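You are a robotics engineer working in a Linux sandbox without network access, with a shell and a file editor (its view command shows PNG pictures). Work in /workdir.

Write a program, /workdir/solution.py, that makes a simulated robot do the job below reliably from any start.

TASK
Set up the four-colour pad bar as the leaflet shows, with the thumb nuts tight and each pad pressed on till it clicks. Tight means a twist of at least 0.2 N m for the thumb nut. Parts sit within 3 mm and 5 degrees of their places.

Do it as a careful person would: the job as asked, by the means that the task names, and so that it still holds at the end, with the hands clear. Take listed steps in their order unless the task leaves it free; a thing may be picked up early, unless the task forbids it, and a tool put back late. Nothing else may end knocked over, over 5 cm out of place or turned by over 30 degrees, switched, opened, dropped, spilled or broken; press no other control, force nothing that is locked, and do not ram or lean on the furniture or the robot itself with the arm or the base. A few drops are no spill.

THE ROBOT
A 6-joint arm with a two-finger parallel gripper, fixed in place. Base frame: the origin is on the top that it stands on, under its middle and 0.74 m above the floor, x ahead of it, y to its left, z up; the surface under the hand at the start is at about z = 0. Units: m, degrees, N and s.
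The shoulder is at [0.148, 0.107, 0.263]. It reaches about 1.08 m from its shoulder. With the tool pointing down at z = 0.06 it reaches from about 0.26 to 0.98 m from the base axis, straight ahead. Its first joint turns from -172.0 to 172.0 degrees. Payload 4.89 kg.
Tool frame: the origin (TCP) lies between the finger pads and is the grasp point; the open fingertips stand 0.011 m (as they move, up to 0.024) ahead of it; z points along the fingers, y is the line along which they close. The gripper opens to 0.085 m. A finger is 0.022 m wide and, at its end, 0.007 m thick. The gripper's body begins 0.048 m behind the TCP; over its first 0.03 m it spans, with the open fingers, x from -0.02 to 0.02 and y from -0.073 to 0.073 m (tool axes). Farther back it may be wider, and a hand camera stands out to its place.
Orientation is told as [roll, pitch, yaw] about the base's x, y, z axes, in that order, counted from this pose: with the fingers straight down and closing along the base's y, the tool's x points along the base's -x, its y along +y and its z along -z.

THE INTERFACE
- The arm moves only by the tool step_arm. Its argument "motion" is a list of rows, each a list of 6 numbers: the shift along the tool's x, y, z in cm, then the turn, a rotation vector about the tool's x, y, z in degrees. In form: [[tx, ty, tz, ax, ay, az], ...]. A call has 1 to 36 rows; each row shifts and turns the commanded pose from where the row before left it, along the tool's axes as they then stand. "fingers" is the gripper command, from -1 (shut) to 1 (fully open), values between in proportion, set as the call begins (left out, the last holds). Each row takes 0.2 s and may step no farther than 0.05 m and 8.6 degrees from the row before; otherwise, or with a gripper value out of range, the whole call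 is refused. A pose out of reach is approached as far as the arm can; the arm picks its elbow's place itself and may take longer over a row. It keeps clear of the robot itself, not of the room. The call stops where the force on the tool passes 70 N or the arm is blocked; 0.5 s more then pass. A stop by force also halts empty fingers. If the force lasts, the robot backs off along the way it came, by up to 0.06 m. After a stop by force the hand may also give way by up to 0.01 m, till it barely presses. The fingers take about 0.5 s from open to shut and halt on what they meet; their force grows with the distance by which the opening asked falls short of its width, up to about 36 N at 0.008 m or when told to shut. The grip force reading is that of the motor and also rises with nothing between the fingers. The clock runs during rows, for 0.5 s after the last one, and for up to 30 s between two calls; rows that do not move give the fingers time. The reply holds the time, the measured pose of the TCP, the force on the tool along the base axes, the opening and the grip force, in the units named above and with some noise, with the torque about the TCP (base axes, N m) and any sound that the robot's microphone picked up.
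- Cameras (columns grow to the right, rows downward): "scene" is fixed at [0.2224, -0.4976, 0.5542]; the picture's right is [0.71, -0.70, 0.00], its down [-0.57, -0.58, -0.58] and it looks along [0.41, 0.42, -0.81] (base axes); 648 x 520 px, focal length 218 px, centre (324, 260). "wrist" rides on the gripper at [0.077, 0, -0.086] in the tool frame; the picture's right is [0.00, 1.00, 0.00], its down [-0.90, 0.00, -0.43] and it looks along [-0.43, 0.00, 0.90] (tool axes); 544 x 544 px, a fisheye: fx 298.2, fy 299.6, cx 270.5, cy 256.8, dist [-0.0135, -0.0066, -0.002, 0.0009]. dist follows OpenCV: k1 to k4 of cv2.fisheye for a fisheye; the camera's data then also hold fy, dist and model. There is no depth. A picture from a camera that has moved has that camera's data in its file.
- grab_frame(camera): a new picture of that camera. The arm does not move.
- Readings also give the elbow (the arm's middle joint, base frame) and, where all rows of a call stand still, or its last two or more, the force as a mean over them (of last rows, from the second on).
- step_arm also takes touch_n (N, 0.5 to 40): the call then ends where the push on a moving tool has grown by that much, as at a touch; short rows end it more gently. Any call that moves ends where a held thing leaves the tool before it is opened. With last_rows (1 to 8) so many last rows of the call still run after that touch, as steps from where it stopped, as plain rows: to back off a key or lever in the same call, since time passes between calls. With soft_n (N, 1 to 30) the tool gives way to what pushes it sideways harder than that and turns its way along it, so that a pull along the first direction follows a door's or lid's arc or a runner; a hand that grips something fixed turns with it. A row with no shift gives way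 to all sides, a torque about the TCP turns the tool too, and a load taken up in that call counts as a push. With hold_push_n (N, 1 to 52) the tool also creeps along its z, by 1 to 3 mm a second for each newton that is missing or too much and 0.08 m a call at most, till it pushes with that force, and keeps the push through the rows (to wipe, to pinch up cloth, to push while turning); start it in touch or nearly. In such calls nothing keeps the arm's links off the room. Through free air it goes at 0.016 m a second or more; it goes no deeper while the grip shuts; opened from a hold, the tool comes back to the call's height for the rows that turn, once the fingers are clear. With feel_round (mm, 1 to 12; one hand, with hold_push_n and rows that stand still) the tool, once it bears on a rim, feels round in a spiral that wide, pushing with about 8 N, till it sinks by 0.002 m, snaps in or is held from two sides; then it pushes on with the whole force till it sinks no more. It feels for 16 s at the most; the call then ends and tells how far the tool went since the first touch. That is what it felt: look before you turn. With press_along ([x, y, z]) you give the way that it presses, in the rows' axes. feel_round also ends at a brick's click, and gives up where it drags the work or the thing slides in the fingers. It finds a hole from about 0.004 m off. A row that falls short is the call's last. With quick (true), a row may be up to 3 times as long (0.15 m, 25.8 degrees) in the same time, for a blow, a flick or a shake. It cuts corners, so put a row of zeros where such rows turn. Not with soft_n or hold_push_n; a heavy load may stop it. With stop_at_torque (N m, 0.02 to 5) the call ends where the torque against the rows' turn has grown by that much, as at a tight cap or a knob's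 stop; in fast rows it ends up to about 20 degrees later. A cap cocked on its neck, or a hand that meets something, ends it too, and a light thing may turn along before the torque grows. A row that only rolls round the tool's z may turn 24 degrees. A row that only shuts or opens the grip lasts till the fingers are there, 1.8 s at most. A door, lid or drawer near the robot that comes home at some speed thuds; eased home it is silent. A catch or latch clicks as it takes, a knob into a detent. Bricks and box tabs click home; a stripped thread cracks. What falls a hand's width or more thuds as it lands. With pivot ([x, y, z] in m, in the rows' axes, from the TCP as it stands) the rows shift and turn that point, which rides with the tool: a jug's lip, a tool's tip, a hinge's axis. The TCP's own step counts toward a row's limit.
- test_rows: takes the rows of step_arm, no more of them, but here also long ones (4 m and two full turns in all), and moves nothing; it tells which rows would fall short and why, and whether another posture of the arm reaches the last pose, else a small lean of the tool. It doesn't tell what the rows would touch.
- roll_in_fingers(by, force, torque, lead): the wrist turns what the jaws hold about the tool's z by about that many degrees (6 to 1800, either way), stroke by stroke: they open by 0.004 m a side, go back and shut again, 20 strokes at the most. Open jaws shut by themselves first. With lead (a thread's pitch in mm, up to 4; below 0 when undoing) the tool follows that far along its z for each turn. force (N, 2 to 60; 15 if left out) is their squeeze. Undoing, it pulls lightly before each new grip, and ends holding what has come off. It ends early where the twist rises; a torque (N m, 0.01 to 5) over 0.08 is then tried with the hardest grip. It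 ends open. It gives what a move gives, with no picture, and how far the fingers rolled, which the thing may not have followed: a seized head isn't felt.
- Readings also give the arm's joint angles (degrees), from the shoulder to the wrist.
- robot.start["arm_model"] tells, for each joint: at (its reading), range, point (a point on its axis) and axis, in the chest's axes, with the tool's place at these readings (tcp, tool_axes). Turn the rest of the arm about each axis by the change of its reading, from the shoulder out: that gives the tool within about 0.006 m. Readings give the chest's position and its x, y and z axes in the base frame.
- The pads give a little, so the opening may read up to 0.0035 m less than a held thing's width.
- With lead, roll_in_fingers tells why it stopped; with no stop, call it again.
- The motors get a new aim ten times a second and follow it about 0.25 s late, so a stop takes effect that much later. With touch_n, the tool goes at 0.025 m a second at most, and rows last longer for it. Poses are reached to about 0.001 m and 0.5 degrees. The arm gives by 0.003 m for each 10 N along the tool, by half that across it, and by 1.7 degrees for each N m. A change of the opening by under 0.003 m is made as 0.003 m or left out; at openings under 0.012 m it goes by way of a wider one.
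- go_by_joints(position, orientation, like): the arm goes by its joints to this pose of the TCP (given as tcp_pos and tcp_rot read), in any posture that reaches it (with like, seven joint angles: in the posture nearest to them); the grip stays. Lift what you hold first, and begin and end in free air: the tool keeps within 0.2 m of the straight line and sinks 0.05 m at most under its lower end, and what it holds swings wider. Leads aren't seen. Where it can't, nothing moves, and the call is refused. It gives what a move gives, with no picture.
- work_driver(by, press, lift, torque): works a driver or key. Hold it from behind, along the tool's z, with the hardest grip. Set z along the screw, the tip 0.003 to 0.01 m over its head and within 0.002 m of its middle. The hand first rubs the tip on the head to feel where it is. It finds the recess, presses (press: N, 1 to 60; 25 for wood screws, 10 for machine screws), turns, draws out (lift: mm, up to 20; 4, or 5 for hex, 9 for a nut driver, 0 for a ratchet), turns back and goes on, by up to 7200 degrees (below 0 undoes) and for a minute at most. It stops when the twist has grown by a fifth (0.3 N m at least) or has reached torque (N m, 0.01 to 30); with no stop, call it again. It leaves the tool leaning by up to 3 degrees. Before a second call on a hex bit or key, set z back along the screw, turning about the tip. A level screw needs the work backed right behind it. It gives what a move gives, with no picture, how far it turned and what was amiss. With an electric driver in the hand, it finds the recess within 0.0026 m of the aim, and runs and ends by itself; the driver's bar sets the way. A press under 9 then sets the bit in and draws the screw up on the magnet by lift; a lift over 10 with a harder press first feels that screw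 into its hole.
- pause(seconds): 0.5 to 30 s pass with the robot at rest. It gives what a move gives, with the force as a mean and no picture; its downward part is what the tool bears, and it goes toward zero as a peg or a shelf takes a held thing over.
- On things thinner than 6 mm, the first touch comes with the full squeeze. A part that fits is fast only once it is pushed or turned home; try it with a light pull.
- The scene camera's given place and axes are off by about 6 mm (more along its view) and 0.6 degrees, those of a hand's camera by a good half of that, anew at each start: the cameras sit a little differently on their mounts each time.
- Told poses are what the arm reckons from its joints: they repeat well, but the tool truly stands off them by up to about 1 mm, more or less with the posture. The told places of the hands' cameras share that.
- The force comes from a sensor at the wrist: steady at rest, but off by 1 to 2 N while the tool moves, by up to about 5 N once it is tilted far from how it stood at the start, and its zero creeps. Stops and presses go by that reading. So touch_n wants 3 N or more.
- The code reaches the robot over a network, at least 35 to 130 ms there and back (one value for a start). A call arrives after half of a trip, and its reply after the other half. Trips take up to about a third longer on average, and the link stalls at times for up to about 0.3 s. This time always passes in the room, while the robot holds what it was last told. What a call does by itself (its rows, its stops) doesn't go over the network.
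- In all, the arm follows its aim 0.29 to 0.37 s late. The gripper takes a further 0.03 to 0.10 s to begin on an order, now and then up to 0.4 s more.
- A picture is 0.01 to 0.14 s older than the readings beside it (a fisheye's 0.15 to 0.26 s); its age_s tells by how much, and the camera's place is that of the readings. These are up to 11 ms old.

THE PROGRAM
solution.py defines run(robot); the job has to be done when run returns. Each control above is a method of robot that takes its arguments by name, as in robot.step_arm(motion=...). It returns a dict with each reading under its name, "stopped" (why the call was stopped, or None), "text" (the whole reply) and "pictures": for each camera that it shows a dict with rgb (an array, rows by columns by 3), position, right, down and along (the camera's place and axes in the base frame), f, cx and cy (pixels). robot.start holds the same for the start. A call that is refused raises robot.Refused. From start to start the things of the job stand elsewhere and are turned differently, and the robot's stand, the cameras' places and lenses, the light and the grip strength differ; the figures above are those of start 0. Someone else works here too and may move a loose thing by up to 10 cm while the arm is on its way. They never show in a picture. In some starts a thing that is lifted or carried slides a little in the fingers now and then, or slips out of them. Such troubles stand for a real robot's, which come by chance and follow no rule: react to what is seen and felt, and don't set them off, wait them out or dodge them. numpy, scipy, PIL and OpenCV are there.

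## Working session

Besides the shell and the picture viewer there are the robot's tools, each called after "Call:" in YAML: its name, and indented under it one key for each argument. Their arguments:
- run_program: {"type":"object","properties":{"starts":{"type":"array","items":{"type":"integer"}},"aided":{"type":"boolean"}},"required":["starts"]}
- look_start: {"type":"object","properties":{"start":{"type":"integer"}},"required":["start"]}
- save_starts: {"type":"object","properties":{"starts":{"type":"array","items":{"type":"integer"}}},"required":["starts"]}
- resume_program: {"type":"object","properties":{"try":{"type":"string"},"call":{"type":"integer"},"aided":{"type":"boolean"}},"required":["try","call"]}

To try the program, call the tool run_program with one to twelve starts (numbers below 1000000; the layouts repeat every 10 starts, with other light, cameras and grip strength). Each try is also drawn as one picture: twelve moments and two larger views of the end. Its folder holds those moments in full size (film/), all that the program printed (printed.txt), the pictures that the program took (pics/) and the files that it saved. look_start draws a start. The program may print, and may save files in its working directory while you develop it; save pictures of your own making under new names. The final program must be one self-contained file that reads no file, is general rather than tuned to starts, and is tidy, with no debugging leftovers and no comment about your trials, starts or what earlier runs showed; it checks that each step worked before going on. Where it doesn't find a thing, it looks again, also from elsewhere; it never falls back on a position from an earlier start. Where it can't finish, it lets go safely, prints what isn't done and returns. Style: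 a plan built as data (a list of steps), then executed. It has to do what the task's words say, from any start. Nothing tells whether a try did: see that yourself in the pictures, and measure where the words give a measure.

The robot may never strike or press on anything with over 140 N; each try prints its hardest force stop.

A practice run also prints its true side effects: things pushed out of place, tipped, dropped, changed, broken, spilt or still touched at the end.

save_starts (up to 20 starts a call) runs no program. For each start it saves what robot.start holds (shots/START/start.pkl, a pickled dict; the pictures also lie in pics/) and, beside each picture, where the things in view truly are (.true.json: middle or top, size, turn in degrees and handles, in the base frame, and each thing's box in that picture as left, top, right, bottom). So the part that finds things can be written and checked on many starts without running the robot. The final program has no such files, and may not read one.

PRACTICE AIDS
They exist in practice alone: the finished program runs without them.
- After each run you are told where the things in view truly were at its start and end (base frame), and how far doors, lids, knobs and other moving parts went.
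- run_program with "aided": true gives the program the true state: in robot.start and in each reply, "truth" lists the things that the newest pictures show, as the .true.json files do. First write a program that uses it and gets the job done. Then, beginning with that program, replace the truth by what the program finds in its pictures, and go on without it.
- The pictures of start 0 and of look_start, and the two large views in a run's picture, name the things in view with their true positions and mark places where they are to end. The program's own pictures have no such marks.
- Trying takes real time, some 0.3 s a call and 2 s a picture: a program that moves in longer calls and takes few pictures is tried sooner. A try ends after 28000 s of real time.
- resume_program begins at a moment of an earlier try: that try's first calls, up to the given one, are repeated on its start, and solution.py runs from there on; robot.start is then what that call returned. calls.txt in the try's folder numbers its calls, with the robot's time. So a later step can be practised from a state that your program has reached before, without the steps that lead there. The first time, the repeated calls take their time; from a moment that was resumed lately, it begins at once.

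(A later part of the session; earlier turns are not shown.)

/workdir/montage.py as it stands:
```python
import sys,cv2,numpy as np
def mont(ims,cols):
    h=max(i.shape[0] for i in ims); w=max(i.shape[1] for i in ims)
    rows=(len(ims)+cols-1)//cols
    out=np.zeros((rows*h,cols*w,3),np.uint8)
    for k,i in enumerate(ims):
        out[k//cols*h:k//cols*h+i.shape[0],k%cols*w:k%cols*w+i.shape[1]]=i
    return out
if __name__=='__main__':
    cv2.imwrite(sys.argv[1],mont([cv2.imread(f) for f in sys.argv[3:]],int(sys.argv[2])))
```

View /workdir/runs/002_start5/pics/000_wrist.png

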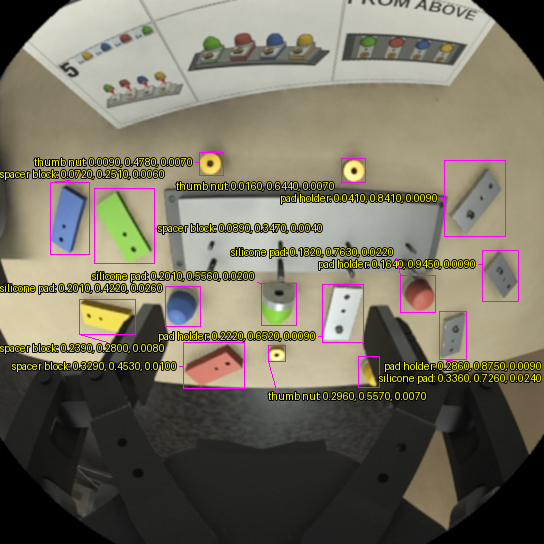

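```bash
cd /workdir; python3 -c "
import json,pickle,numpy as np
for s in range(20):
    d=json.load(open(f'shots/{s}/pics/000_scene.true.json'))['things']
    st=pickle.load(open(f'shots/{s}/start.pkl','rb'))
    r=sorted([(round(float(np.hypot(t['centre'][0]-.06,t['centre'][1])),3),t['name'][:7]) for t in d])
    print(s,len(d),r[:2],r[-4:], st['arm_model']['point'][0])
for s in (0,10,5,15):
    d=json.load(open(f'shots/{s}/pics/000_scene.true.json'))['things']
    print(s,[(t['centre'],t['yaw']) for t in d][:5])
"
cat > lib0.py <<'E'
import numpy as np, cv2, pickle, json
from scipy.spatial.transform import Rotation as Rot
R0=np.diag([-1.,1.,-1.])
def rot_of(rpy): return Rot.from_euler('xyz',rpy,degrees=True).as_matrix()@R0
def rpy_of(R): return Rot.from_matrix(R@R0.T).as_euler('xyz',degrees=True)
def Rz(a): return Rot.from_euler('z',a,degrees=True).as_matrix()
def down(yaw): return Rz(yaw)@R0
class Arm:
    def __init__(s,robot):
        s.r=robot; s.last=robot.start; s.p=np.array(s.last['tcp_pos']); s.R=rot_of(s.last['tcp_rot']); s.n=0
    def rows(s,p,R,step=.045,turn=8.):
        rv=Rot.from_matrix(s.R.T@R).as_rotvec()
        n=int(max(1,np.ceil(np.linalg.norm(p-s.p)/step),np.ceil(np.degrees(np.linalg.norm(rv))/turn)))
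        out=[];Rc=s.R
        for i in range(n):
            out.append(list(Rc.T@(p-s.p)/n*100)+list(np.degrees(rv)/n)); Rc=Rc@Rot.from_rotvec(rv/n).as_matrix()
        return [[float(x) for x in r] for r in out]
    def go(s,p,R=None,step=.045,turn=8.,still=0,**kw):
        p=np.array(p,float); R=s.R if R is None else R
        rows=s.rows(p,R,step,turn)+[[0]*6]*still
        for i in range(0,len(rows),36): s.last=s.r.step_arm(motion=rows[i:i+36],**kw)
        if s.last['stopped']: s.sync()
        else: s.p,s.R=p,R
        return s.last
    def sync(s): s.p=np.array(s.last['tcp_pos']); s.R=rot_of(s.last['tcp_rot'])
    def show(s,tag=''):
        l=s.last; print(tag,'t',l['t'],l['tcp_pos'],l['tcp_rot'],'F',l['wrist_force'],'T',l['torque'],'gap',l['finger_gap'],l['grasp_force'],l['stopped'],'| cmd',s.p.round(4), [x for x in l['text'].split('\n') if x.split(':')[0] not in ('t','tcp_pos','tcp_rot','wrist_force','torque','finger_gap','grasp_force','joint angles','elbow','chest position','chest axes')])
    def pic(s,name,cam='wrist'):
        r=s.r.grab_frame(camera=cam); p=dict(r['pictures'][cam]); p['tcp_pos']=r.get('tcp_pos'); p['tcp_rot']=r.get('tcp_rot'); p['truth']=r.get('truth'); p['gap']=r.get('finger_gap')
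        pickle.dump(p,open(name+'.pkl','wb')); cv2.imwrite(name+'.png',p['rgb'][:,:,::-1]); return p
E
cat lib0.py > solution.py; cat >> solution.py <<'E'
def run(robot):
    a=Arm(robot)
    print(robot.start['truth'])
    r=a.go([.1,.545,.25],down(0)); print(r['text']); print(r.keys(), r['pictures'].keys())
    r=robot.grab_frame(camera='wrist'); print(r['text']); print(r.keys())
    def look(name,campos,target,yaw):
        # camera looks at target
        al=np.array(target)-campos; al/=np.linalg.norm(al)
        right=Rz(yaw)@np.array([0,1,0.]); right-=al*(right@al); right/=np.linalg.norm(right)
        dn=np.cross(al,right)
        C=np.array([[0,1,0],[-.902,0,-.4315],[-.4315,0,.902]]).T
        R=np.array([right,dn,al]).T@C.T
        R=Rot.from_matrix(R).as_matrix()
        p=np.array(campos)-R@np.array([.077,0,-.086])
        print(name,p,rpy_of(R))
        a.go(p,R,still=2); a.show(name); a.pic(name)
    look('leaf0',np.array([.12,.55,.3]),[-.1,.55,.15],0)
    look('leaf1',np.array([.02,.47,.22]),[-.1,.47,.13],0)
    look('leaf2',np.array([.02,.57,.22]),[-.1,.57,.13],0)
    look('leaf3',np.array([.02,.66,.22]),[-.1,.66,.13],0)
    a.go([.15,.55,.2],down(0))
    for i,(x,y,z) in enumerate([(.15,.55,.13),(.15,.47,.1),(.15,.65,.1),(.2,.556,.09),(.222,.652,.06),(.296,.557,.06),(.329,.453,.06),(.2,.422,.09)]):
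        a.go([a.p[0],a.p[1],.12]);a.go([x,y,.12]);a.go([x,y,z],still=2); a.show(); a.pic(f'p{i}')
    a.go([.2,.5,.25])
E
```

```text
0 16 [(0.243, 'spacer '), (0.343, 'spacer ')] [(0.777, 'pad hol'), (0.905, 'pad hol'), (0.919, 'pad hol'), (1.036, 'pad hol')] [0.06, 0.0, 0.0]
1 16 [(0.171, 'spacer '), (0.302, 'spacer ')] [(0.749, 'silicon'), (0.859, 'pad hol'), (0.88, 'pad hol'), (0.994, 'pad hol')] [0.06, 0.0, 0.0]
2 16 [(0.214, 'spacer '), (0.268, 'thumb n')] [(0.792, 'silicon'), (0.801, 'pad hol'), (0.943, 'pad hol'), (0.955, 'thumb n')] [0.06, 0.0, 0.0]
3 16 [(0.277, 'spacer '), (0.279, 'spacer ')] [(0.807, 'silicon'), (0.81, 'pad hol'), (0.895, 'silicon'), (0.968, 'pad hol')] [0.06, 0.0, 0.0]
4 16 [(0.246, 'silicon'), (0.341, 'spacer ')] [(0.807, 'silicon'), (0.852, 'pad hol'), (0.931, 'silicon'), (1.02, 'pad hol')] [0.06, 0.0, 0.0]
5 16 [(0.251, 'spacer '), (0.332, 'spacer ')] [(0.777, 'silicon'), (0.841, 'pad hol'), (0.904, 'pad hol'), (0.951, 'pad hol')] [0.06, 0.0, 0.0]
6 16 [(0.285, 'spacer '), (0.309, 'spacer ')] [(0.75, 'silicon'), (0.817, 'pad hol'), (0.875, 'pad hol'), (0.955, 'pad hol')] [0.06, 0.0, 0.0]
7 16 [(0.21, 'spacer '), (0.302, 'spacer ')] [(0.769, 'pad hol'), (0.878, 'pad hol'), (0.879, 'pad hol'), (0.983, 'pad hol')] [0.06, 0.0, 0.0]
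8 16 [(0.234, 'pad hol'), (0.331, 'thumb n')] [(0.723, 'spacer '), (0.759, 'thumb n'), (0.851, 'spacer '), (0.959, 'spacer ')] [0.06, 0.0, 0.0]
9 16 [(0.288, 'spacer '), (0.289, 'spacer ')] [(0.839, 'silicon'), (0.87, 'pad hol'), (0.912, 'pad hol'), (1.0, 'pad hol')] [0.06, 0.0, 0.0]
10 16 [(0.243, 'spacer '), (0.343, 'spacer ')] [(0.777, 'pad hol'), (0.905, 'pad hol'), (0.919, 'pad hol'), (1.036, 'pad hol')] [0.06, 0.0, 0.0]
11 16 [(0.171, 'spacer '), (0.302, 'spacer ')] [(0.749, 'silicon'), (0.858, 'pad hol'), (0.88, 'pad hol'), (0.994, 'pad hol')] [0.06, 0.0, 0.0]
12 16 [(0.214, 'spacer '), (0.268, 'thumb n')] [(0.792, 'silicon'), (0.801, 'pad hol'), (0.943, 'pad hol'), (0.955, 'thumb n')] [0.06, 0.0, 0.0]
13 16 [(0.277, 'spacer '), (0.279, 'spacer ')] [(0.807, 'silicon'), (0.81, 'pad hol'), (0.895, 'silicon'), (0.968, 'pad hol')] [0.06, 0.0, 0.0]
14 16 [(0.246, 'silicon'), (0.341, 'spacer ')] [(0.808, 'silicon'), (0.852, 'pad hol'), (0.93, 'silicon'), (1.02, 'pad hol')] [0.06, 0.0, 0.0]
15 16 [(0.251, 'spacer '), (0.332, 'spacer ')] [(0.777, 'silicon'), (0.841, 'pad hol'), (0.904, 'pad hol'), (0.951, 'pad hol')] [0.06, 0.0, 0.0]
16 16 [(0.285, 'spacer '), (0.309, 'spacer ')] [(0.75, 'silicon'), (0.817, 'pad hol'), (0.875, 'pad hol'), (0.955, 'pad hol')] [0.06, 0.0, 0.0]
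17 16 [(0.21, 'spacer '), (0.302, 'spacer ')] [(0.769, 'pad hol'), (0.878, 'pad hol'), (0.879, 'pad hol'), (0.983, 'pad hol')] [0.06, 0.0, 0.0]
18 16 [(0.234, 'pad hol'), (0.331, 'thumb n')] [(0.723, 'spacer '), (0.759, 'thumb n'), (0.851, 'spacer '), (0.959, 'spacer ')] [0.06, 0.0, 0.0]
19 16 [(0.288, 'spacer '), (0.289, 'spacer ')] [(0.839, 'silicon'), (0.87, 'pad hol'), (0.912, 'pad hol'), (1.0, 'pad hol')] [0.06, 0.0, 0.0]
0 [([0.359, -0.168, 0.004], -139.0), ([0.586, -0.753, 0.009], -54.0), ([0.19, -0.323, 0.01], -162.0), ([0.698, -0.443, 0.009], -148.0), ([0.212, -0.19, 0.006], -68.0)]
10 [([0.359, -0.168, 0.004], -139.0), ([0.586, -0.753, 0.009], -54.0), ([0.19, -0.323, 0.01], -162.0), ([0.698, -0.443, 0.009], -148.0), ([0.212, -0.19, 0.006], -68.0)]
5 [([0.089, 0.347, 0.004], 114.0), ([0.222, 0.652, 0.009], -95.0), ([0.329, 0.453, 0.01], -146.0), ([0.164, 0.945, 0.009], 143.0), ([0.072, 0.251, 0.006], 58.0)]
15 [([0.089, 0.347, 0.004], 114.0), ([0.222, 0.652, 0.009], -95.0), ([0.329, 0.453, 0.01], -146.0), ([0.164, 0.945, 0.009], 143.0), ([0.072, 0.251, 0.006], 58.0)]
```

Call:
run_program:
  starts: [5]
  aided: true

```text
start 5: the program ran to its end; ended at 45 s after 44 calls; force stops 0; side effects: none; picture: runs/003_start5/film.png
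truly, at the start (base frame, m): spacer block middle [0.089, 0.347, 0.004], turned 114.0 degrees; pad holder middle [0.222, 0.652, 0.009], turned -95.0 degrees; spacer block middle [0.329, 0.453, 0.01], turned -146.0 degrees; pad holder middle [0.164, 0.945, 0.009], turned 143.0 degrees; spacer block middle [0.072, 0.251, 0.006], turned 58.0 degrees; pad holder middle [0.041, 0.841, 0.009], turned -127.0 degrees; spacer block middle [0.239, 0.28, 0.008], turned -9.0 degrees; pad holder middle [0.286, 0.875, 0.009], turned 106.0 degrees; thumb nut middle [0.009, 0.478, 0.007], turned 120.0 degrees; silicone pad middle [0.201, 0.556, 0.02], turned -81.0 degrees; thumb nut middle [0.016, 0.644, 0.007], turned 144.0 degrees; silicone pad middle [0.182, 0.763, 0.022], turned -98.0 degrees; thumb nut middle [0.243, 0.719, 0.007], turned 133.0 degrees; silicone pad middle [0.201, 0.422, 0.026], turned 14.0 degrees; thumb nut middle [0.296, 0.557, 0.007], turned -44.0 degrees; silicone pad middle [0.336, 0.726, 0.024], turned 173.0 degrees
truly, at the end (base frame, m): spacer block middle [0.089, 0.347, 0.004], turned 114.0 degrees; pad holder middle [0.222, 0.652, 0.009], turned -95.0 degrees; spacer block middle [0.329, 0.453, 0.01], turned -146.0 degrees; pad holder middle [0.164, 0.945, 0.009], turned 143.0 degrees; spacer block middle [0.072, 0.251, 0.006], turned 58.0 degrees; pad holder middle [0.041, 0.841, 0.009], turned -127.0 degrees; spacer block middle [0.239, 0.28, 0.008], turned -9.0 degrees; pad holder middle [0.286, 0.875, 0.009], turned 106.0 degrees; thumb nut middle [0.009, 0.478, 0.007], turned 120.0 degrees; silicone pad middle [0.201, 0.556, 0.02], turned -81.0 degrees; thumb nut middle [0.016, 0.644, 0.007], turned 144.0 degrees; silicone pad middle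 [0.182, 0.763, 0.022], turned -98.0 degrees; thumb nut middle [0.243, 0.719, 0.007], turned 133.0 degrees; silicone pad middle [0.201, 0.422, 0.026], turned 14.0 degrees; thumb nut middle [0.296, 0.557, 0.007], turned -44.0 degrees; silicone pad middle [0.336, 0.726, 0.024], turned 173.0 degrees
      78.69568641  0.        ]
leaf2 t 8.4 [-0.0493, 0.5702, 0.1279] [-0.4, 78.7, -0.1] F [-1.3, -2.0, 0.9] T [0.02, -0.17, -0.23] gap 0.0853 0.1 None | cmd [-0.0492  0.57    0.1276] ['mean force: [-1.33, -0.88, 0.98]', "joints allow a turn about the tool's z of: [150.0, -190.0]"]
leaf3 [-0.04923805  0.66        0.12763609] [ 0.         78.69568641  0.        ]
leaf3 t 10.2 [-0.0495, 0.6601, 0.1277] [-0.3, 78.7, -0.1] F [-1.1, -1.7, 0.4] T [-0.01, -0.1, -0.21] gap 0.0853 0.0 None | cmd [-0.0492  0.66    0.1276] ['mean force: [-1.15, -0.83, 0.85]', "joints allow a turn about the tool's z of: [150.0, -200.0]"]
 t 16.4 [0.1499, 0.5505, 0.1302] [-0.2, 0.1, -0.1] F [-0.2, -0.4, 0.1] T [0.06, -0.04, -0.02] gap 0.0853 0.1 None | cmd [0.15 0.55 0.13] ['mean force: [-0.15, -0.73, 0.1]', "joints allow a turn about the tool's z of: [100.0, -240.0]"]
 t 19.9 [0.1502, 0.4701, 0.1] [-0.2, 0.1, -0.1] F [-0.5, -0.7, 0.7] T [0.08, -0.07, 0.02] gap 0.0853 0.0 None | cmd [0.15 0.47 0.1 ] ['mean force: [-0.28, -0.28, 0.26]', "joints allow a turn about the tool's z of: [110.0, -230.0]"]
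 t 24.2 [0.1494, 0.6504, 0.1001] [-0.1, 0.0, -0.1] F [-0.4, -0.2, 0.2] T [0.0, -0.07, -0.02] gap 0.0853 0.0 None | cmd [0.15 0.65 0.1 ] ['mean force: [-0.36, 0.09, 0.27]', "joints allow a turn about the tool's z of: [100.0, -240.0]"]
 t 27.9 [0.2, 0.5564, 0.0901] [-0.1, 0.0, -0.1] F [-0.6, -0.4, 0.4] T [0.04, -0.09, 0.0] gap 0.0853 0.1 None | cmd [0.2   0.556 0.09 ] ['mean force: [-0.3, -0.15, 0.32]', "joints allow a turn about the tool's z of: [110.0, -230.0]"]
 t 31.7 [0.2218, 0.6524, 0.0599] [-0.1, 0.0, -0.1] F [-0.5, -0.9, 0.6] T [0.11, -0.07, 0.0] gap 0.0853 0.0 None | cmd [0.222 0.652 0.06 ] ['mean force: [-0.52, -0.13, 0.25]', "joints allow a turn about the tool's z of: [110.0, -240.0]"]
 t 35.8 [0.2959, 0.5578, 0.0603] [-0.1, 0.0, -0.1] F [-0.1, -0.2, 0.1] T [0.01, -0.03, 0.01] gap 0.0853 0.1 None | cmd [0.296 0.557 0.06 ] ['mean force: [-0.24, -0.07, -0.21]', "joints allow a turn about the tool's z of: [120.0, -230.0]"]
 t 39.9 [0.3285, 0.4534, 0.0599] [-0.1, 0.0, -0.1] F [-0.8, -0.3, 0.5] T [0.03, -0.12, -0.02] gap 0.0853 0.1 None | cmd [0.329 0.453 0.06 ] ['mean force: [-0.19, -0.13, 0.18]', "joints allow a turn about the tool's z of: [130.0, -220.0]"]
 t 43.8 [0.2002, 0.4222, 0.09] [-0.1, 0.0, -0.1] F [-0.8, 0.1, 0.4] T [-0.02, -0.12, -0.01] gap 0.0853 0.0 None | cmd [0.2   0.422 0.09 ] ['mean force: [-0.2, 0.18, 0.31]', "joints allow a turn about the tool's z of: [120.0, -230.0]"]
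```

```bash
cd /workdir; ls runs/003_start5 runs/003_start5/pics | head -70; head -c 6000 runs/003_start5/printed.txt | tail -c 2500; cd runs/003_start5; python3 ../../montage.py ../../v/a.png 2 leaf?.png; python3 ../../montage.py ../../v/b.png 4 p?.png; head -8 calls.txt
```

```text
runs/003_start5:
calls.txt
film
film.png
leaf0.pkl
leaf0.png
leaf1.pkl
leaf1.png
leaf2.pkl
leaf2.png
leaf3.pkl
leaf3.png
p0.pkl
p0.png
p1.pkl
p1.png
p2.pkl
p2.png
p3.pkl
p3.png
p4.pkl
p4.png
p5.pkl
p5.png
p6.pkl
p6.png
p7.pkl
p7.png
pics
printed.txt
solution.py

runs/003_start5/pics:
000_scene.json
000_scene.png
000_wrist.json
000_wrist.png
002_wrist.json
002_wrist.png
004_wrist.json
004_wrist.png
007_wrist.json
007_wrist.png
009_wrist.json
009_wrist.png
011_wrist.json
011_wrist.png
017_wrist.json
017_wrist.png
022_wrist.json
022_wrist.png
027_wrist.json
027_wrist.png
031_wrist.json
031_wrist.png
036_wrist.json
036_wrist.png
041_wrist.json
041_wrist.png
045_wrist.json
045_wrist.png
050_wrist.json
050_wrist.png
 0.0853 0.0 None | cmd [-0.0492  0.47    0.1276] ['mean force: [-1.33, -1.23, 0.18]', "joints allow a turn about the tool's z of: [150.0, -190.0]"]
leaf2 [-0.04923805  0.57        0.12763609] [ 0.         78.69568641  0.        ]
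leaf2 t 8.4 [-0.0493, 0.5702, 0.1279] [-0.4, 78.7, -0.1] F [-1.3, -2.0, 0.9] T [0.02, -0.17, -0.23] gap 0.0853 0.1 None | cmd [-0.0492  0.57    0.1276] ['mean force: [-1.33, -0.88, 0.98]', "joints allow a turn about the tool's z of: [150.0, -190.0]"]
leaf3 [-0.04923805  0.66        0.12763609] [ 0.         78.69568641  0.        ]
leaf3 t 10.2 [-0.0495, 0.6601, 0.1277] [-0.3, 78.7, -0.1] F [-1.1, -1.7, 0.4] T [-0.01, -0.1, -0.21] gap 0.0853 0.0 None | cmd [-0.0492  0.66    0.1276] ['mean force: [-1.15, -0.83, 0.85]', "joints allow a turn about the tool's z of: [150.0, -200.0]"]
 t 16.4 [0.1499, 0.5505, 0.1302] [-0.2, 0.1, -0.1] F [-0.2, -0.4, 0.1] T [0.06, -0.04, -0.02] gap 0.0853 0.1 None | cmd [0.15 0.55 0.13] ['mean force: [-0.15, -0.73, 0.1]', "joints allow a turn about the tool's z of: [100.0, -240.0]"]
 t 19.9 [0.1502, 0.4701, 0.1] [-0.2, 0.1, -0.1] F [-0.5, -0.7, 0.7] T [0.08, -0.07, 0.02] gap 0.0853 0.0 None | cmd [0.15 0.47 0.1 ] ['mean force: [-0.28, -0.28, 0.26]', "joints allow a turn about the tool's z of: [110.0, -230.0]"]
 t 24.2 [0.1494, 0.6504, 0.1001] [-0.1, 0.0, -0.1] F [-0.4, -0.2, 0.2] T [0.0, -0.07, -0.02] gap 0.0853 0.0 None | cmd [0.15 0.65 0.1 ] ['mean force: [-0.36, 0.09, 0.27]', "joints allow a turn about the tool's z of: [100.0, -240.0]"]
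 t 27.9 [0.2, 0.5564, 0.0901] [-0.1, 0.0, -0.1] F [-0.6, -0.4, 0.4] T [0.04, -0.09, 0.0] gap 0.0853 0.1 None | cmd [0.2   0.556 0.09 ] ['mean force: [-0.3, -0.15, 0.32]', "joints allow a turn about the tool's z of: [110.0, -230.0]"]
 t 31.7 [0.2218, 0.6524, 0.0599] [-0.1, 0.0, -0.1] F [-0.5, -0.9, 0.6] T [0.11, -0.07, 0.0] gap 0.0853 0.0 None | cmd [0.222 0.652 0.06 ] ['mean force: [-0.52, -0.13, 0.25]', "joints allow a turn about the tool's z of: [110.0, -240.0]"]
 t 35.8 [0.2959, 0.5578, 0.0603] [-0.1, 0.0, -0.1] F [-0.1, -0.2, 0.1] T [0.01, -0.03, 0.01] gap 0.0853 0.1 None | cmd [0.296 0.557 0.06 ] ['mean force: [-0.24, -0.07, -0.21]', "joints allow a turn about the tool's z of: [120.0, -230.0]"]
 t 39.9 [0.3285, 0.4534, 0.0599] [-0.1, 0.0, -0.1] F [-0.8, -0.3, 0.5] T [0.03, -0.12, -0.02] gap 0.0853 0.1 None | cmd [0.329 0.453 0.06 ] ['mean force: [-0.19, -0.13, 0.18]', "joints allow a turn about the tool's z of: [130.0, -220.0]"]
 t 43.8 [0.2002, 0.4222, 0.09] [-0.11 1.2 s step_arm
2 1.2 s grab_frame
3 4.6 s step_arm
4 4.6 s grab_frame
5 6.6 s step_arm
6 6.6 s grab_frame
7 8.4 s step_arm
8 8.5 s grab_frame
```

View /workdir/v/a.png

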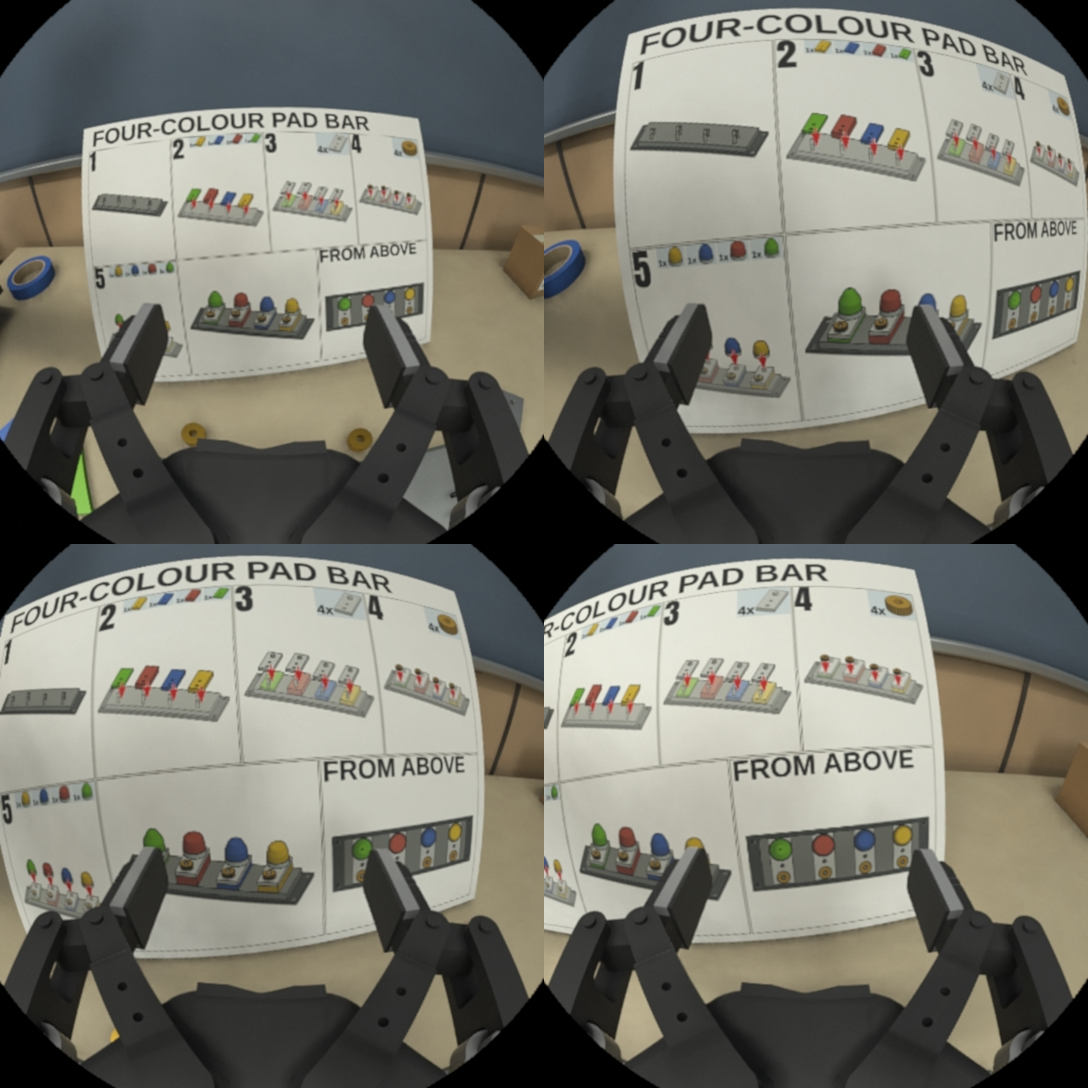

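View /workdir/v/b.png

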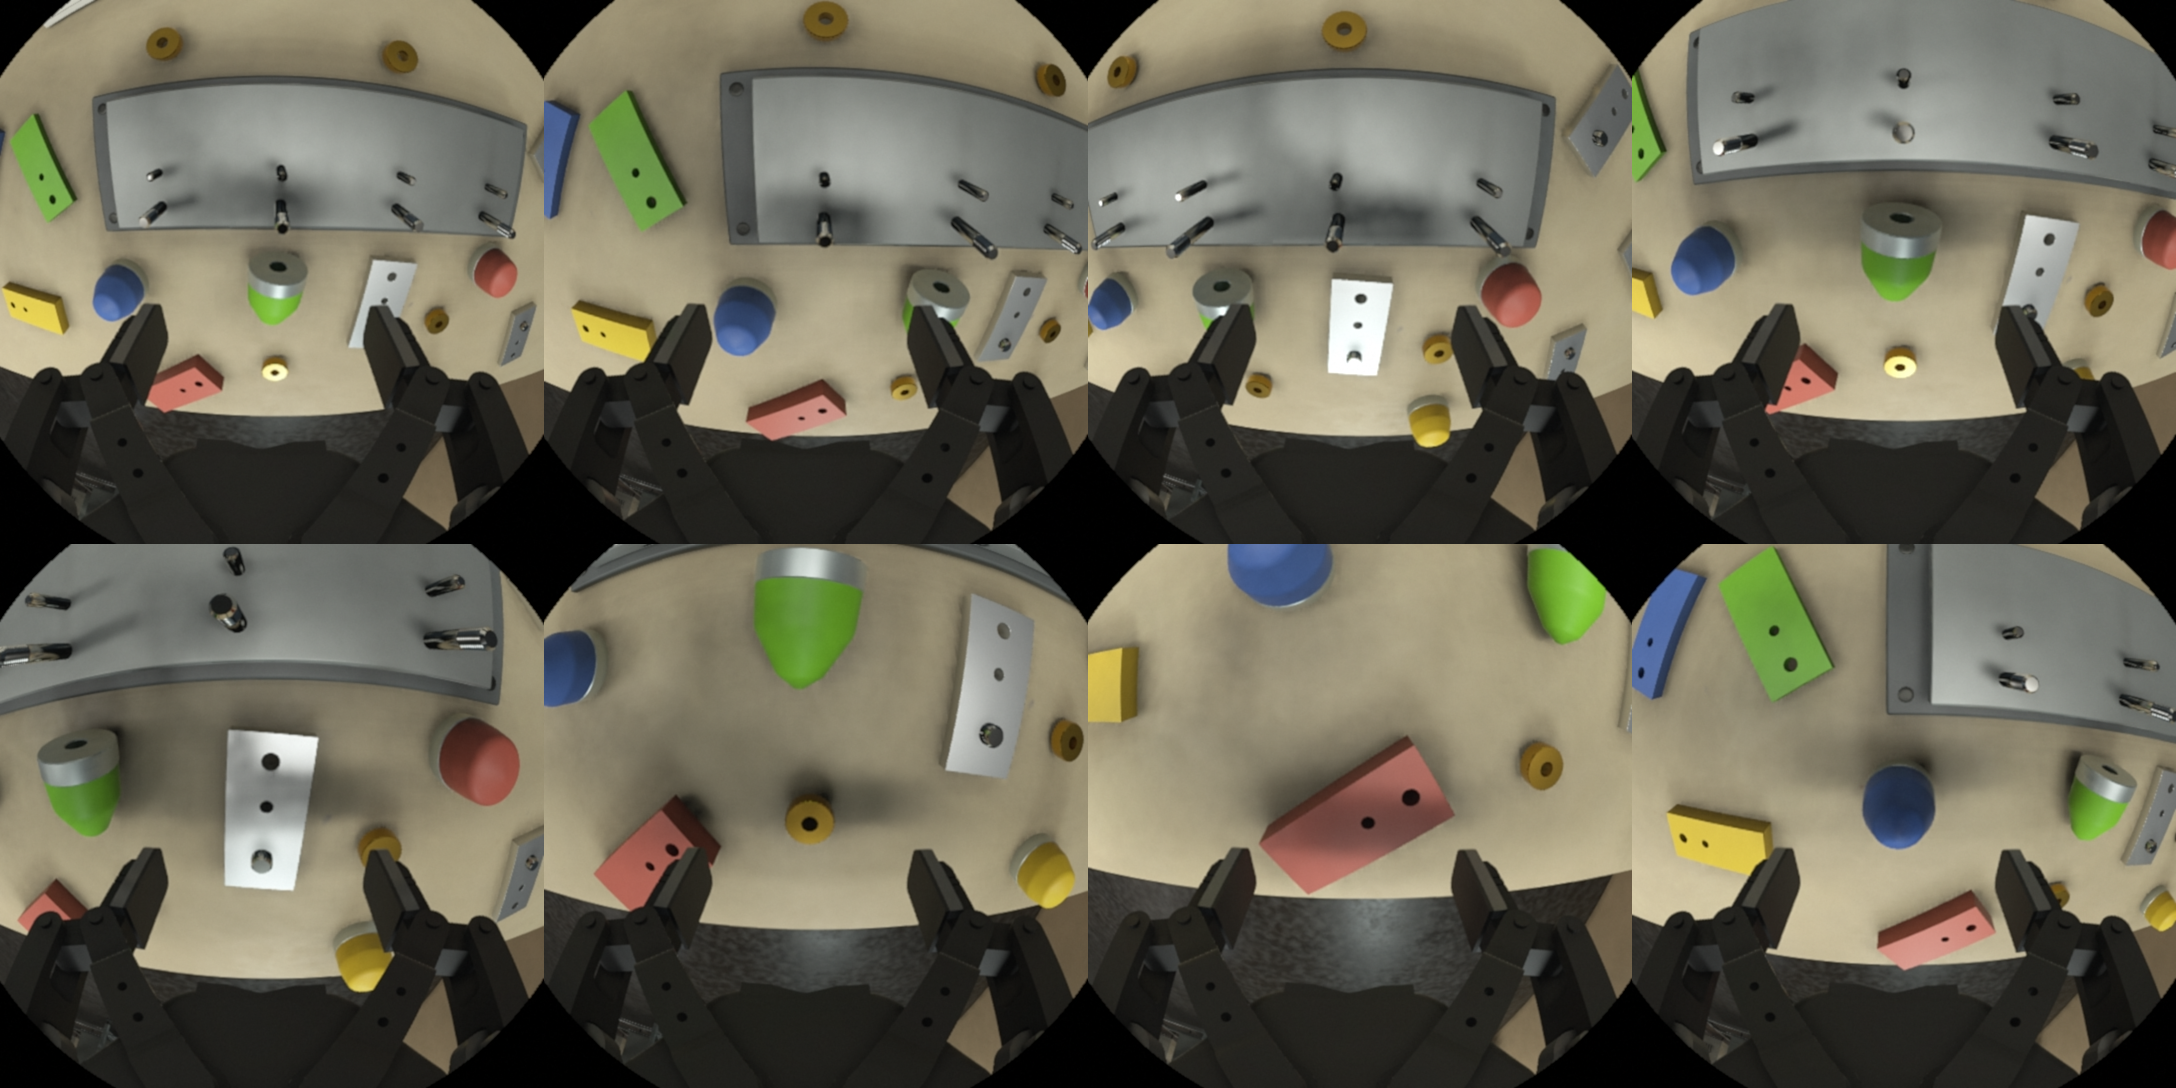

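```bash
cd /workdir; sed -n 2,32p runs/003_start5/printed.txt | cut -c1-400; cat runs/003_start5/calls.txt | tail -3; cat > geo.py <<'E'
import numpy as np, cv2, pickle
from lib0 import *
def proj(c,P):
    P=np.asarray(P,float)-c['position']
    x,y,z=P@c['right'],P@c['down'],P@c['along']
    if 'dist' in c:
        r=np.hypot(x,y)+1e-12; t=np.arctan2(r,z); k=c['dist']; td=t*(1+k[0]*t**2+k[1]*t**4+k[2]*t**6+k[3]*t**8)
        return np.stack([c['cx']+c['f']*td*x/r,c['cy']+c['fy']*td*y/r],-1)
    return np.stack([c['cx']+c['f']*x/z,c['cy']+c['f']*y/z],-1)
def ray(c,uv):
    uv=np.asarray(uv,float)
    if 'dist' in c:
        x=(uv[...,0]-c['cx'])/c['f'];y=(uv[...,1]-c['cy'])/c['fy']; td=np.hypot(x,y)+1e-12; t=td.copy();k=c['dist']
        for _ in range(8): t=td/(1+k[0]*t**2+k[1]*t**4+k[2]*t**6+k[3]*t**8)
        d=np.stack([np.sin(t)*x/td,np.sin(t)*y/td,np.cos(t)],-1)
    else: d=np.stack([(uv[...,0]-c['cx'])/c['f'],(uv[...,1]-c['cy'])/c['f'],np.ones(uv.shape[:-1])],-1)
    d=d@np.array([c['right'],c['down'],c['along']]); return d/np.linalg.norm(d,axis=-1,keepdims=True)
def ortho(c,centre,z,half,res,yaw=0):
    n=[int(2*h/res) for h in half]
    u,v=np.meshgrid((np.arange(n[0])-(n[0]-1)/2)*res,-(np.arange(n[1])-(n[1]-1)/2)*res)
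    ca,sa=np.cos(np.radians(yaw)),np.sin(np.radians(yaw))
    P=np.stack([centre[0]+ca*u-sa*v,centre[1]+sa*u+ca*v,np.full(u.shape,z)],-1)
    m=proj(c,P).astype(np.float32)
    return cv2.remap(c['rgb'],m[...,0],m[...,1],cv2.INTER_CUBIC)
def tri(obs):
    A=np.zeros((3,3));b=np.zeros(3)
    for c,uv in obs:
        d=ray(c,uv);M=np.eye(3)-np.outer(d,d);A+=M;b+=M@c['position']
    P=np.linalg.solve(A,b); return P,[np.round(proj(c,P)-uv,1) for c,uv in obs]
E
python3 -c "
from geo import *
from montage import mont
P=[pickle.load(open(f'runs/003_start5/p{i}.pkl','rb')) for i in range(8)]
print({k:v for k,v in P[0].items() if k not in('rgb','truth')})
ims=[cv2.resize(P[1]['rgb'][40:300,160:544],None,fx=3,fy=3,interpolation=cv2.INTER_CUBIC),cv2.resize(P[3]['rgb'][40:300,40:424],None,fx=3,fy=3,interpolation=cv2.INTER_CUBIC),cv2.resize(P[4]['rgb'][0:260,0:384],None,fx=3,fy=3,interpolation=cv2.INTER_CUBIC),cv2.resize(P[5]['rgb'][60:320,160:544],None,fx=3,fy=3,interpolation=cv2.INTER_CUBIC)]
cv2.imwrite('v/a.png',mont(ims,2)[:,:,::-1])
"
```

```text
t: 1.2
tcp_pos: [0.0999, 0.5449, 0.2503]
tcp_rot: [0.0, 0.1, -0.1]
wrist_force: [-1.4, 0.1, 0.0]
torque: [-0.04, -0.22, -0.01]
finger_gap: 0.0853
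grasp_force: 0.2
joint angles: [71.6, 11.6, 0.0, 106.9, 118.4, 89.9, 71.6]
elbow: [0.08, 0.0831, 0.6791]
joints allow a turn about the tool's z of: [100.0, -240.0]
chest position: [0.0001, -0.0, 0.2631]
chest axes: [[1.0, 0.0, 0.0], [0.0, 1.0, 0.0], [0.0, 0.0, 1.0]]
dict_keys(['stopped', 'text', 't', 'tcp_pos', 'tcp_rot', 'wrist_force', 'torque', 'finger_gap', 'grasp_force', 'joint angles', 'elbow', "joints allow a turn about the tool's z of", 'chest position', 'chest axes', 'truth', 'pictures']) dict_keys([])
taken
dict_keys(['stopped', 'text', 'taken', 'truth', 'pictures'])
leaf0 [0.04666973 0.55       0.21085028] [ 0.         81.27870708  0.        ]
leaf0 t 4.6 [0.0467, 0.5508, 0.211] [0.6, 81.4, 0.7] F [-1.0, -1.4, 1.3] T [0.0, -0.2, -0.14] gap 0.0853 0.1 None | cmd [0.0467 0.55   0.2109] ['mean force: [-1.62, -1.3, 1.55]', "joints allow a turn about the tool's z of: [160.0, -180.0]"]
leaf1 [-0.04923805  0.47        0.12763609] [ 0.         78.69568641  0.        ]
leaf1 t 6.6 [-0.0497, 0.4704, 0.1279] [-0.3, 78.7, -0.1] F [-1.4, -1.2, 0.9] T [0.0, -0.15, -0.13] gap 0.0853 0.0 None | cmd [-0.0492  0.47    0.1276] ['mean force: [-1.33, -1.23, 0.18]', "joints allow a turn about the tool's z of: [150.0, -190.0]"]
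leaf2 [-0.04923805  0.57        0.12763609] [ 0.         78.69568641  0.        ]
leaf2 t 8.4 [-0.0493, 0.5702, 0.1279] [-0.4, 78.7, -0.1] F [-1.3, -2.0, 0.9] T [0.02, -0.17, -0.23] gap 0.0853 0.1 None | cmd [-0.0492  0.57    0.1276] ['mean force: [-1.33, -0.88, 0.98]', "joints allow a turn about the tool's z of: [150.0, -190.0]"]
leaf3 [-0.04923805  0.66        0.12763609] [ 0.         78.69568641  0.        ]
leaf3 t 10.2 [-0.0495, 0.6601, 0.1277] [-0.3, 78.7, -0.1] F [-1.1, -1.7, 0.4] T [-0.01, -0.1, -0.21] gap 0.0853 0.0 None | cmd [-0.0492  0.66    0.1276] ['mean force: [-1.15, -0.83, 0.85]', "joints allow a turn about the tool's z of: [150.0, -200.0]"]
 t 16.4 [0.1499, 0.5505, 0.1302] [-0.2, 0.1, -0.1] F [-0.2, -0.4, 0.1] T [0.06, -0.04, -0.02] gap 0.0853 0.1 None | cmd [0.15 0.55 0.13] ['mean force: [-0.15, -0.73, 0.1]', "joints allow a turn about the tool's z of: [100.0, -240.0]"]
 t 19.9 [0.1502, 0.4701, 0.1] [-0.2, 0.1, -0.1] F [-0.5, -0.7, 0.7] T [0.08, -0.07, 0.02] gap 0.0853 0.0 None | cmd [0.15 0.47 0.1 ] ['mean force: [-0.28, -0.28, 0.26]', "joints allow a turn about the tool's z of: [110.0, -230.0]"]
 t 24.2 [0.1494, 0.6504, 0.1001] [-0.1, 0.0, -0.1] F [-0.4, -0.2, 0.2] T [0.0, -0.07, -0.02] gap 0.0853 0.0 None | cmd [0.15 0.65 0.1 ] ['mean force: [-0.36, 0.09, 0.27]', "joints allow a turn about the tool's z of: [100.0, -240.0]"]
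 t 27.9 [0.2, 0.5564, 0.0901] [-0.1, 0.0, -0.1] F [-0.6, -0.4, 0.4] T [0.04, -0.09, 0.0] gap 0.0853 0.1 None | cmd [0.2   0.556 0.09 ] ['mean force: [-0.3, -0.15, 0.32]', "joints allow a turn about the tool's z of: [110.0, -230.0]"]
 t 31.7 [0.2218, 0.6524, 0.0599] [-0.1, 0.0, -0.1] F [-0.5, -0.9, 0.6] T [0.11, -0.07, 0.0] gap 0.0853 0.0 None | cmd [0.222 0.652 0.06 ] ['mean force: [-0.52, -0.13, 0.25]', "joints allow a turn about the tool's z of: [110.0, -240.0]"]
 t 35.8 [0.2959, 0.5578, 0.0603] [-0.1, 0.0, -0.1] F [-0.1, -0.2, 0.1] T [0.01, -0.03, 0.01] gap 0.0853 0.1 None | cmd [0.296 0.557 0.06 ] ['mean force: [-0.24, -0.07, -0.21]', "joints allow a turn about the tool's z of: [120.0, -230.0]"]
 t 39.9 [0.3285, 0.4534, 0.0599] [-0.1, 0.0, -0.1] F [-0.8, -0.3, 0.5] T [0.03, -0.12, -0.02] gap 0.0853 0.1 None | cmd [0.329 0.453 0.06 ] ['mean force: [-0.19, -0.13, 0.18]', "joints allow a turn about the tool's z of: [130.0, -220.0]"]
 t 43.8 [0.2002, 0.4222, 0.09] [-0.1, 0.0, -0.1] F [-0.8, 0.1, 0.4] T [-0.02, -0.12, -0.01] gap 0.0853 0.0 None | cmd [0.2   0.422 0.09 ] ['mean force: [-0.2, 0.18, 0.31]', "joints allow a turn about the tool's z of: [120.0, -230.0]"]
42 43.8 s step_arm
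43 43.8 s grab_frame
44 45.4 s step_arm
{'position': array([0.073 , 0.5514, 0.2167]), 'right': array([ 0.002,  1.   , -0.007]), 'down': array([0.9031, 0.0012, 0.4294]), 'along': array([ 0.4294, -0.0072, -0.903 ]), 'f': 298.2, 'cx': 270.5, 'cy': 256.8, 'fy': 299.6, 'dist': array([-0.0135, -0.0066, -0.002 ,  0.0009]), 'model': 'fisheye', 'age_s': 0.201, 'tcp_pos': None, 'tcp_rot': None, 'gap': None}
```

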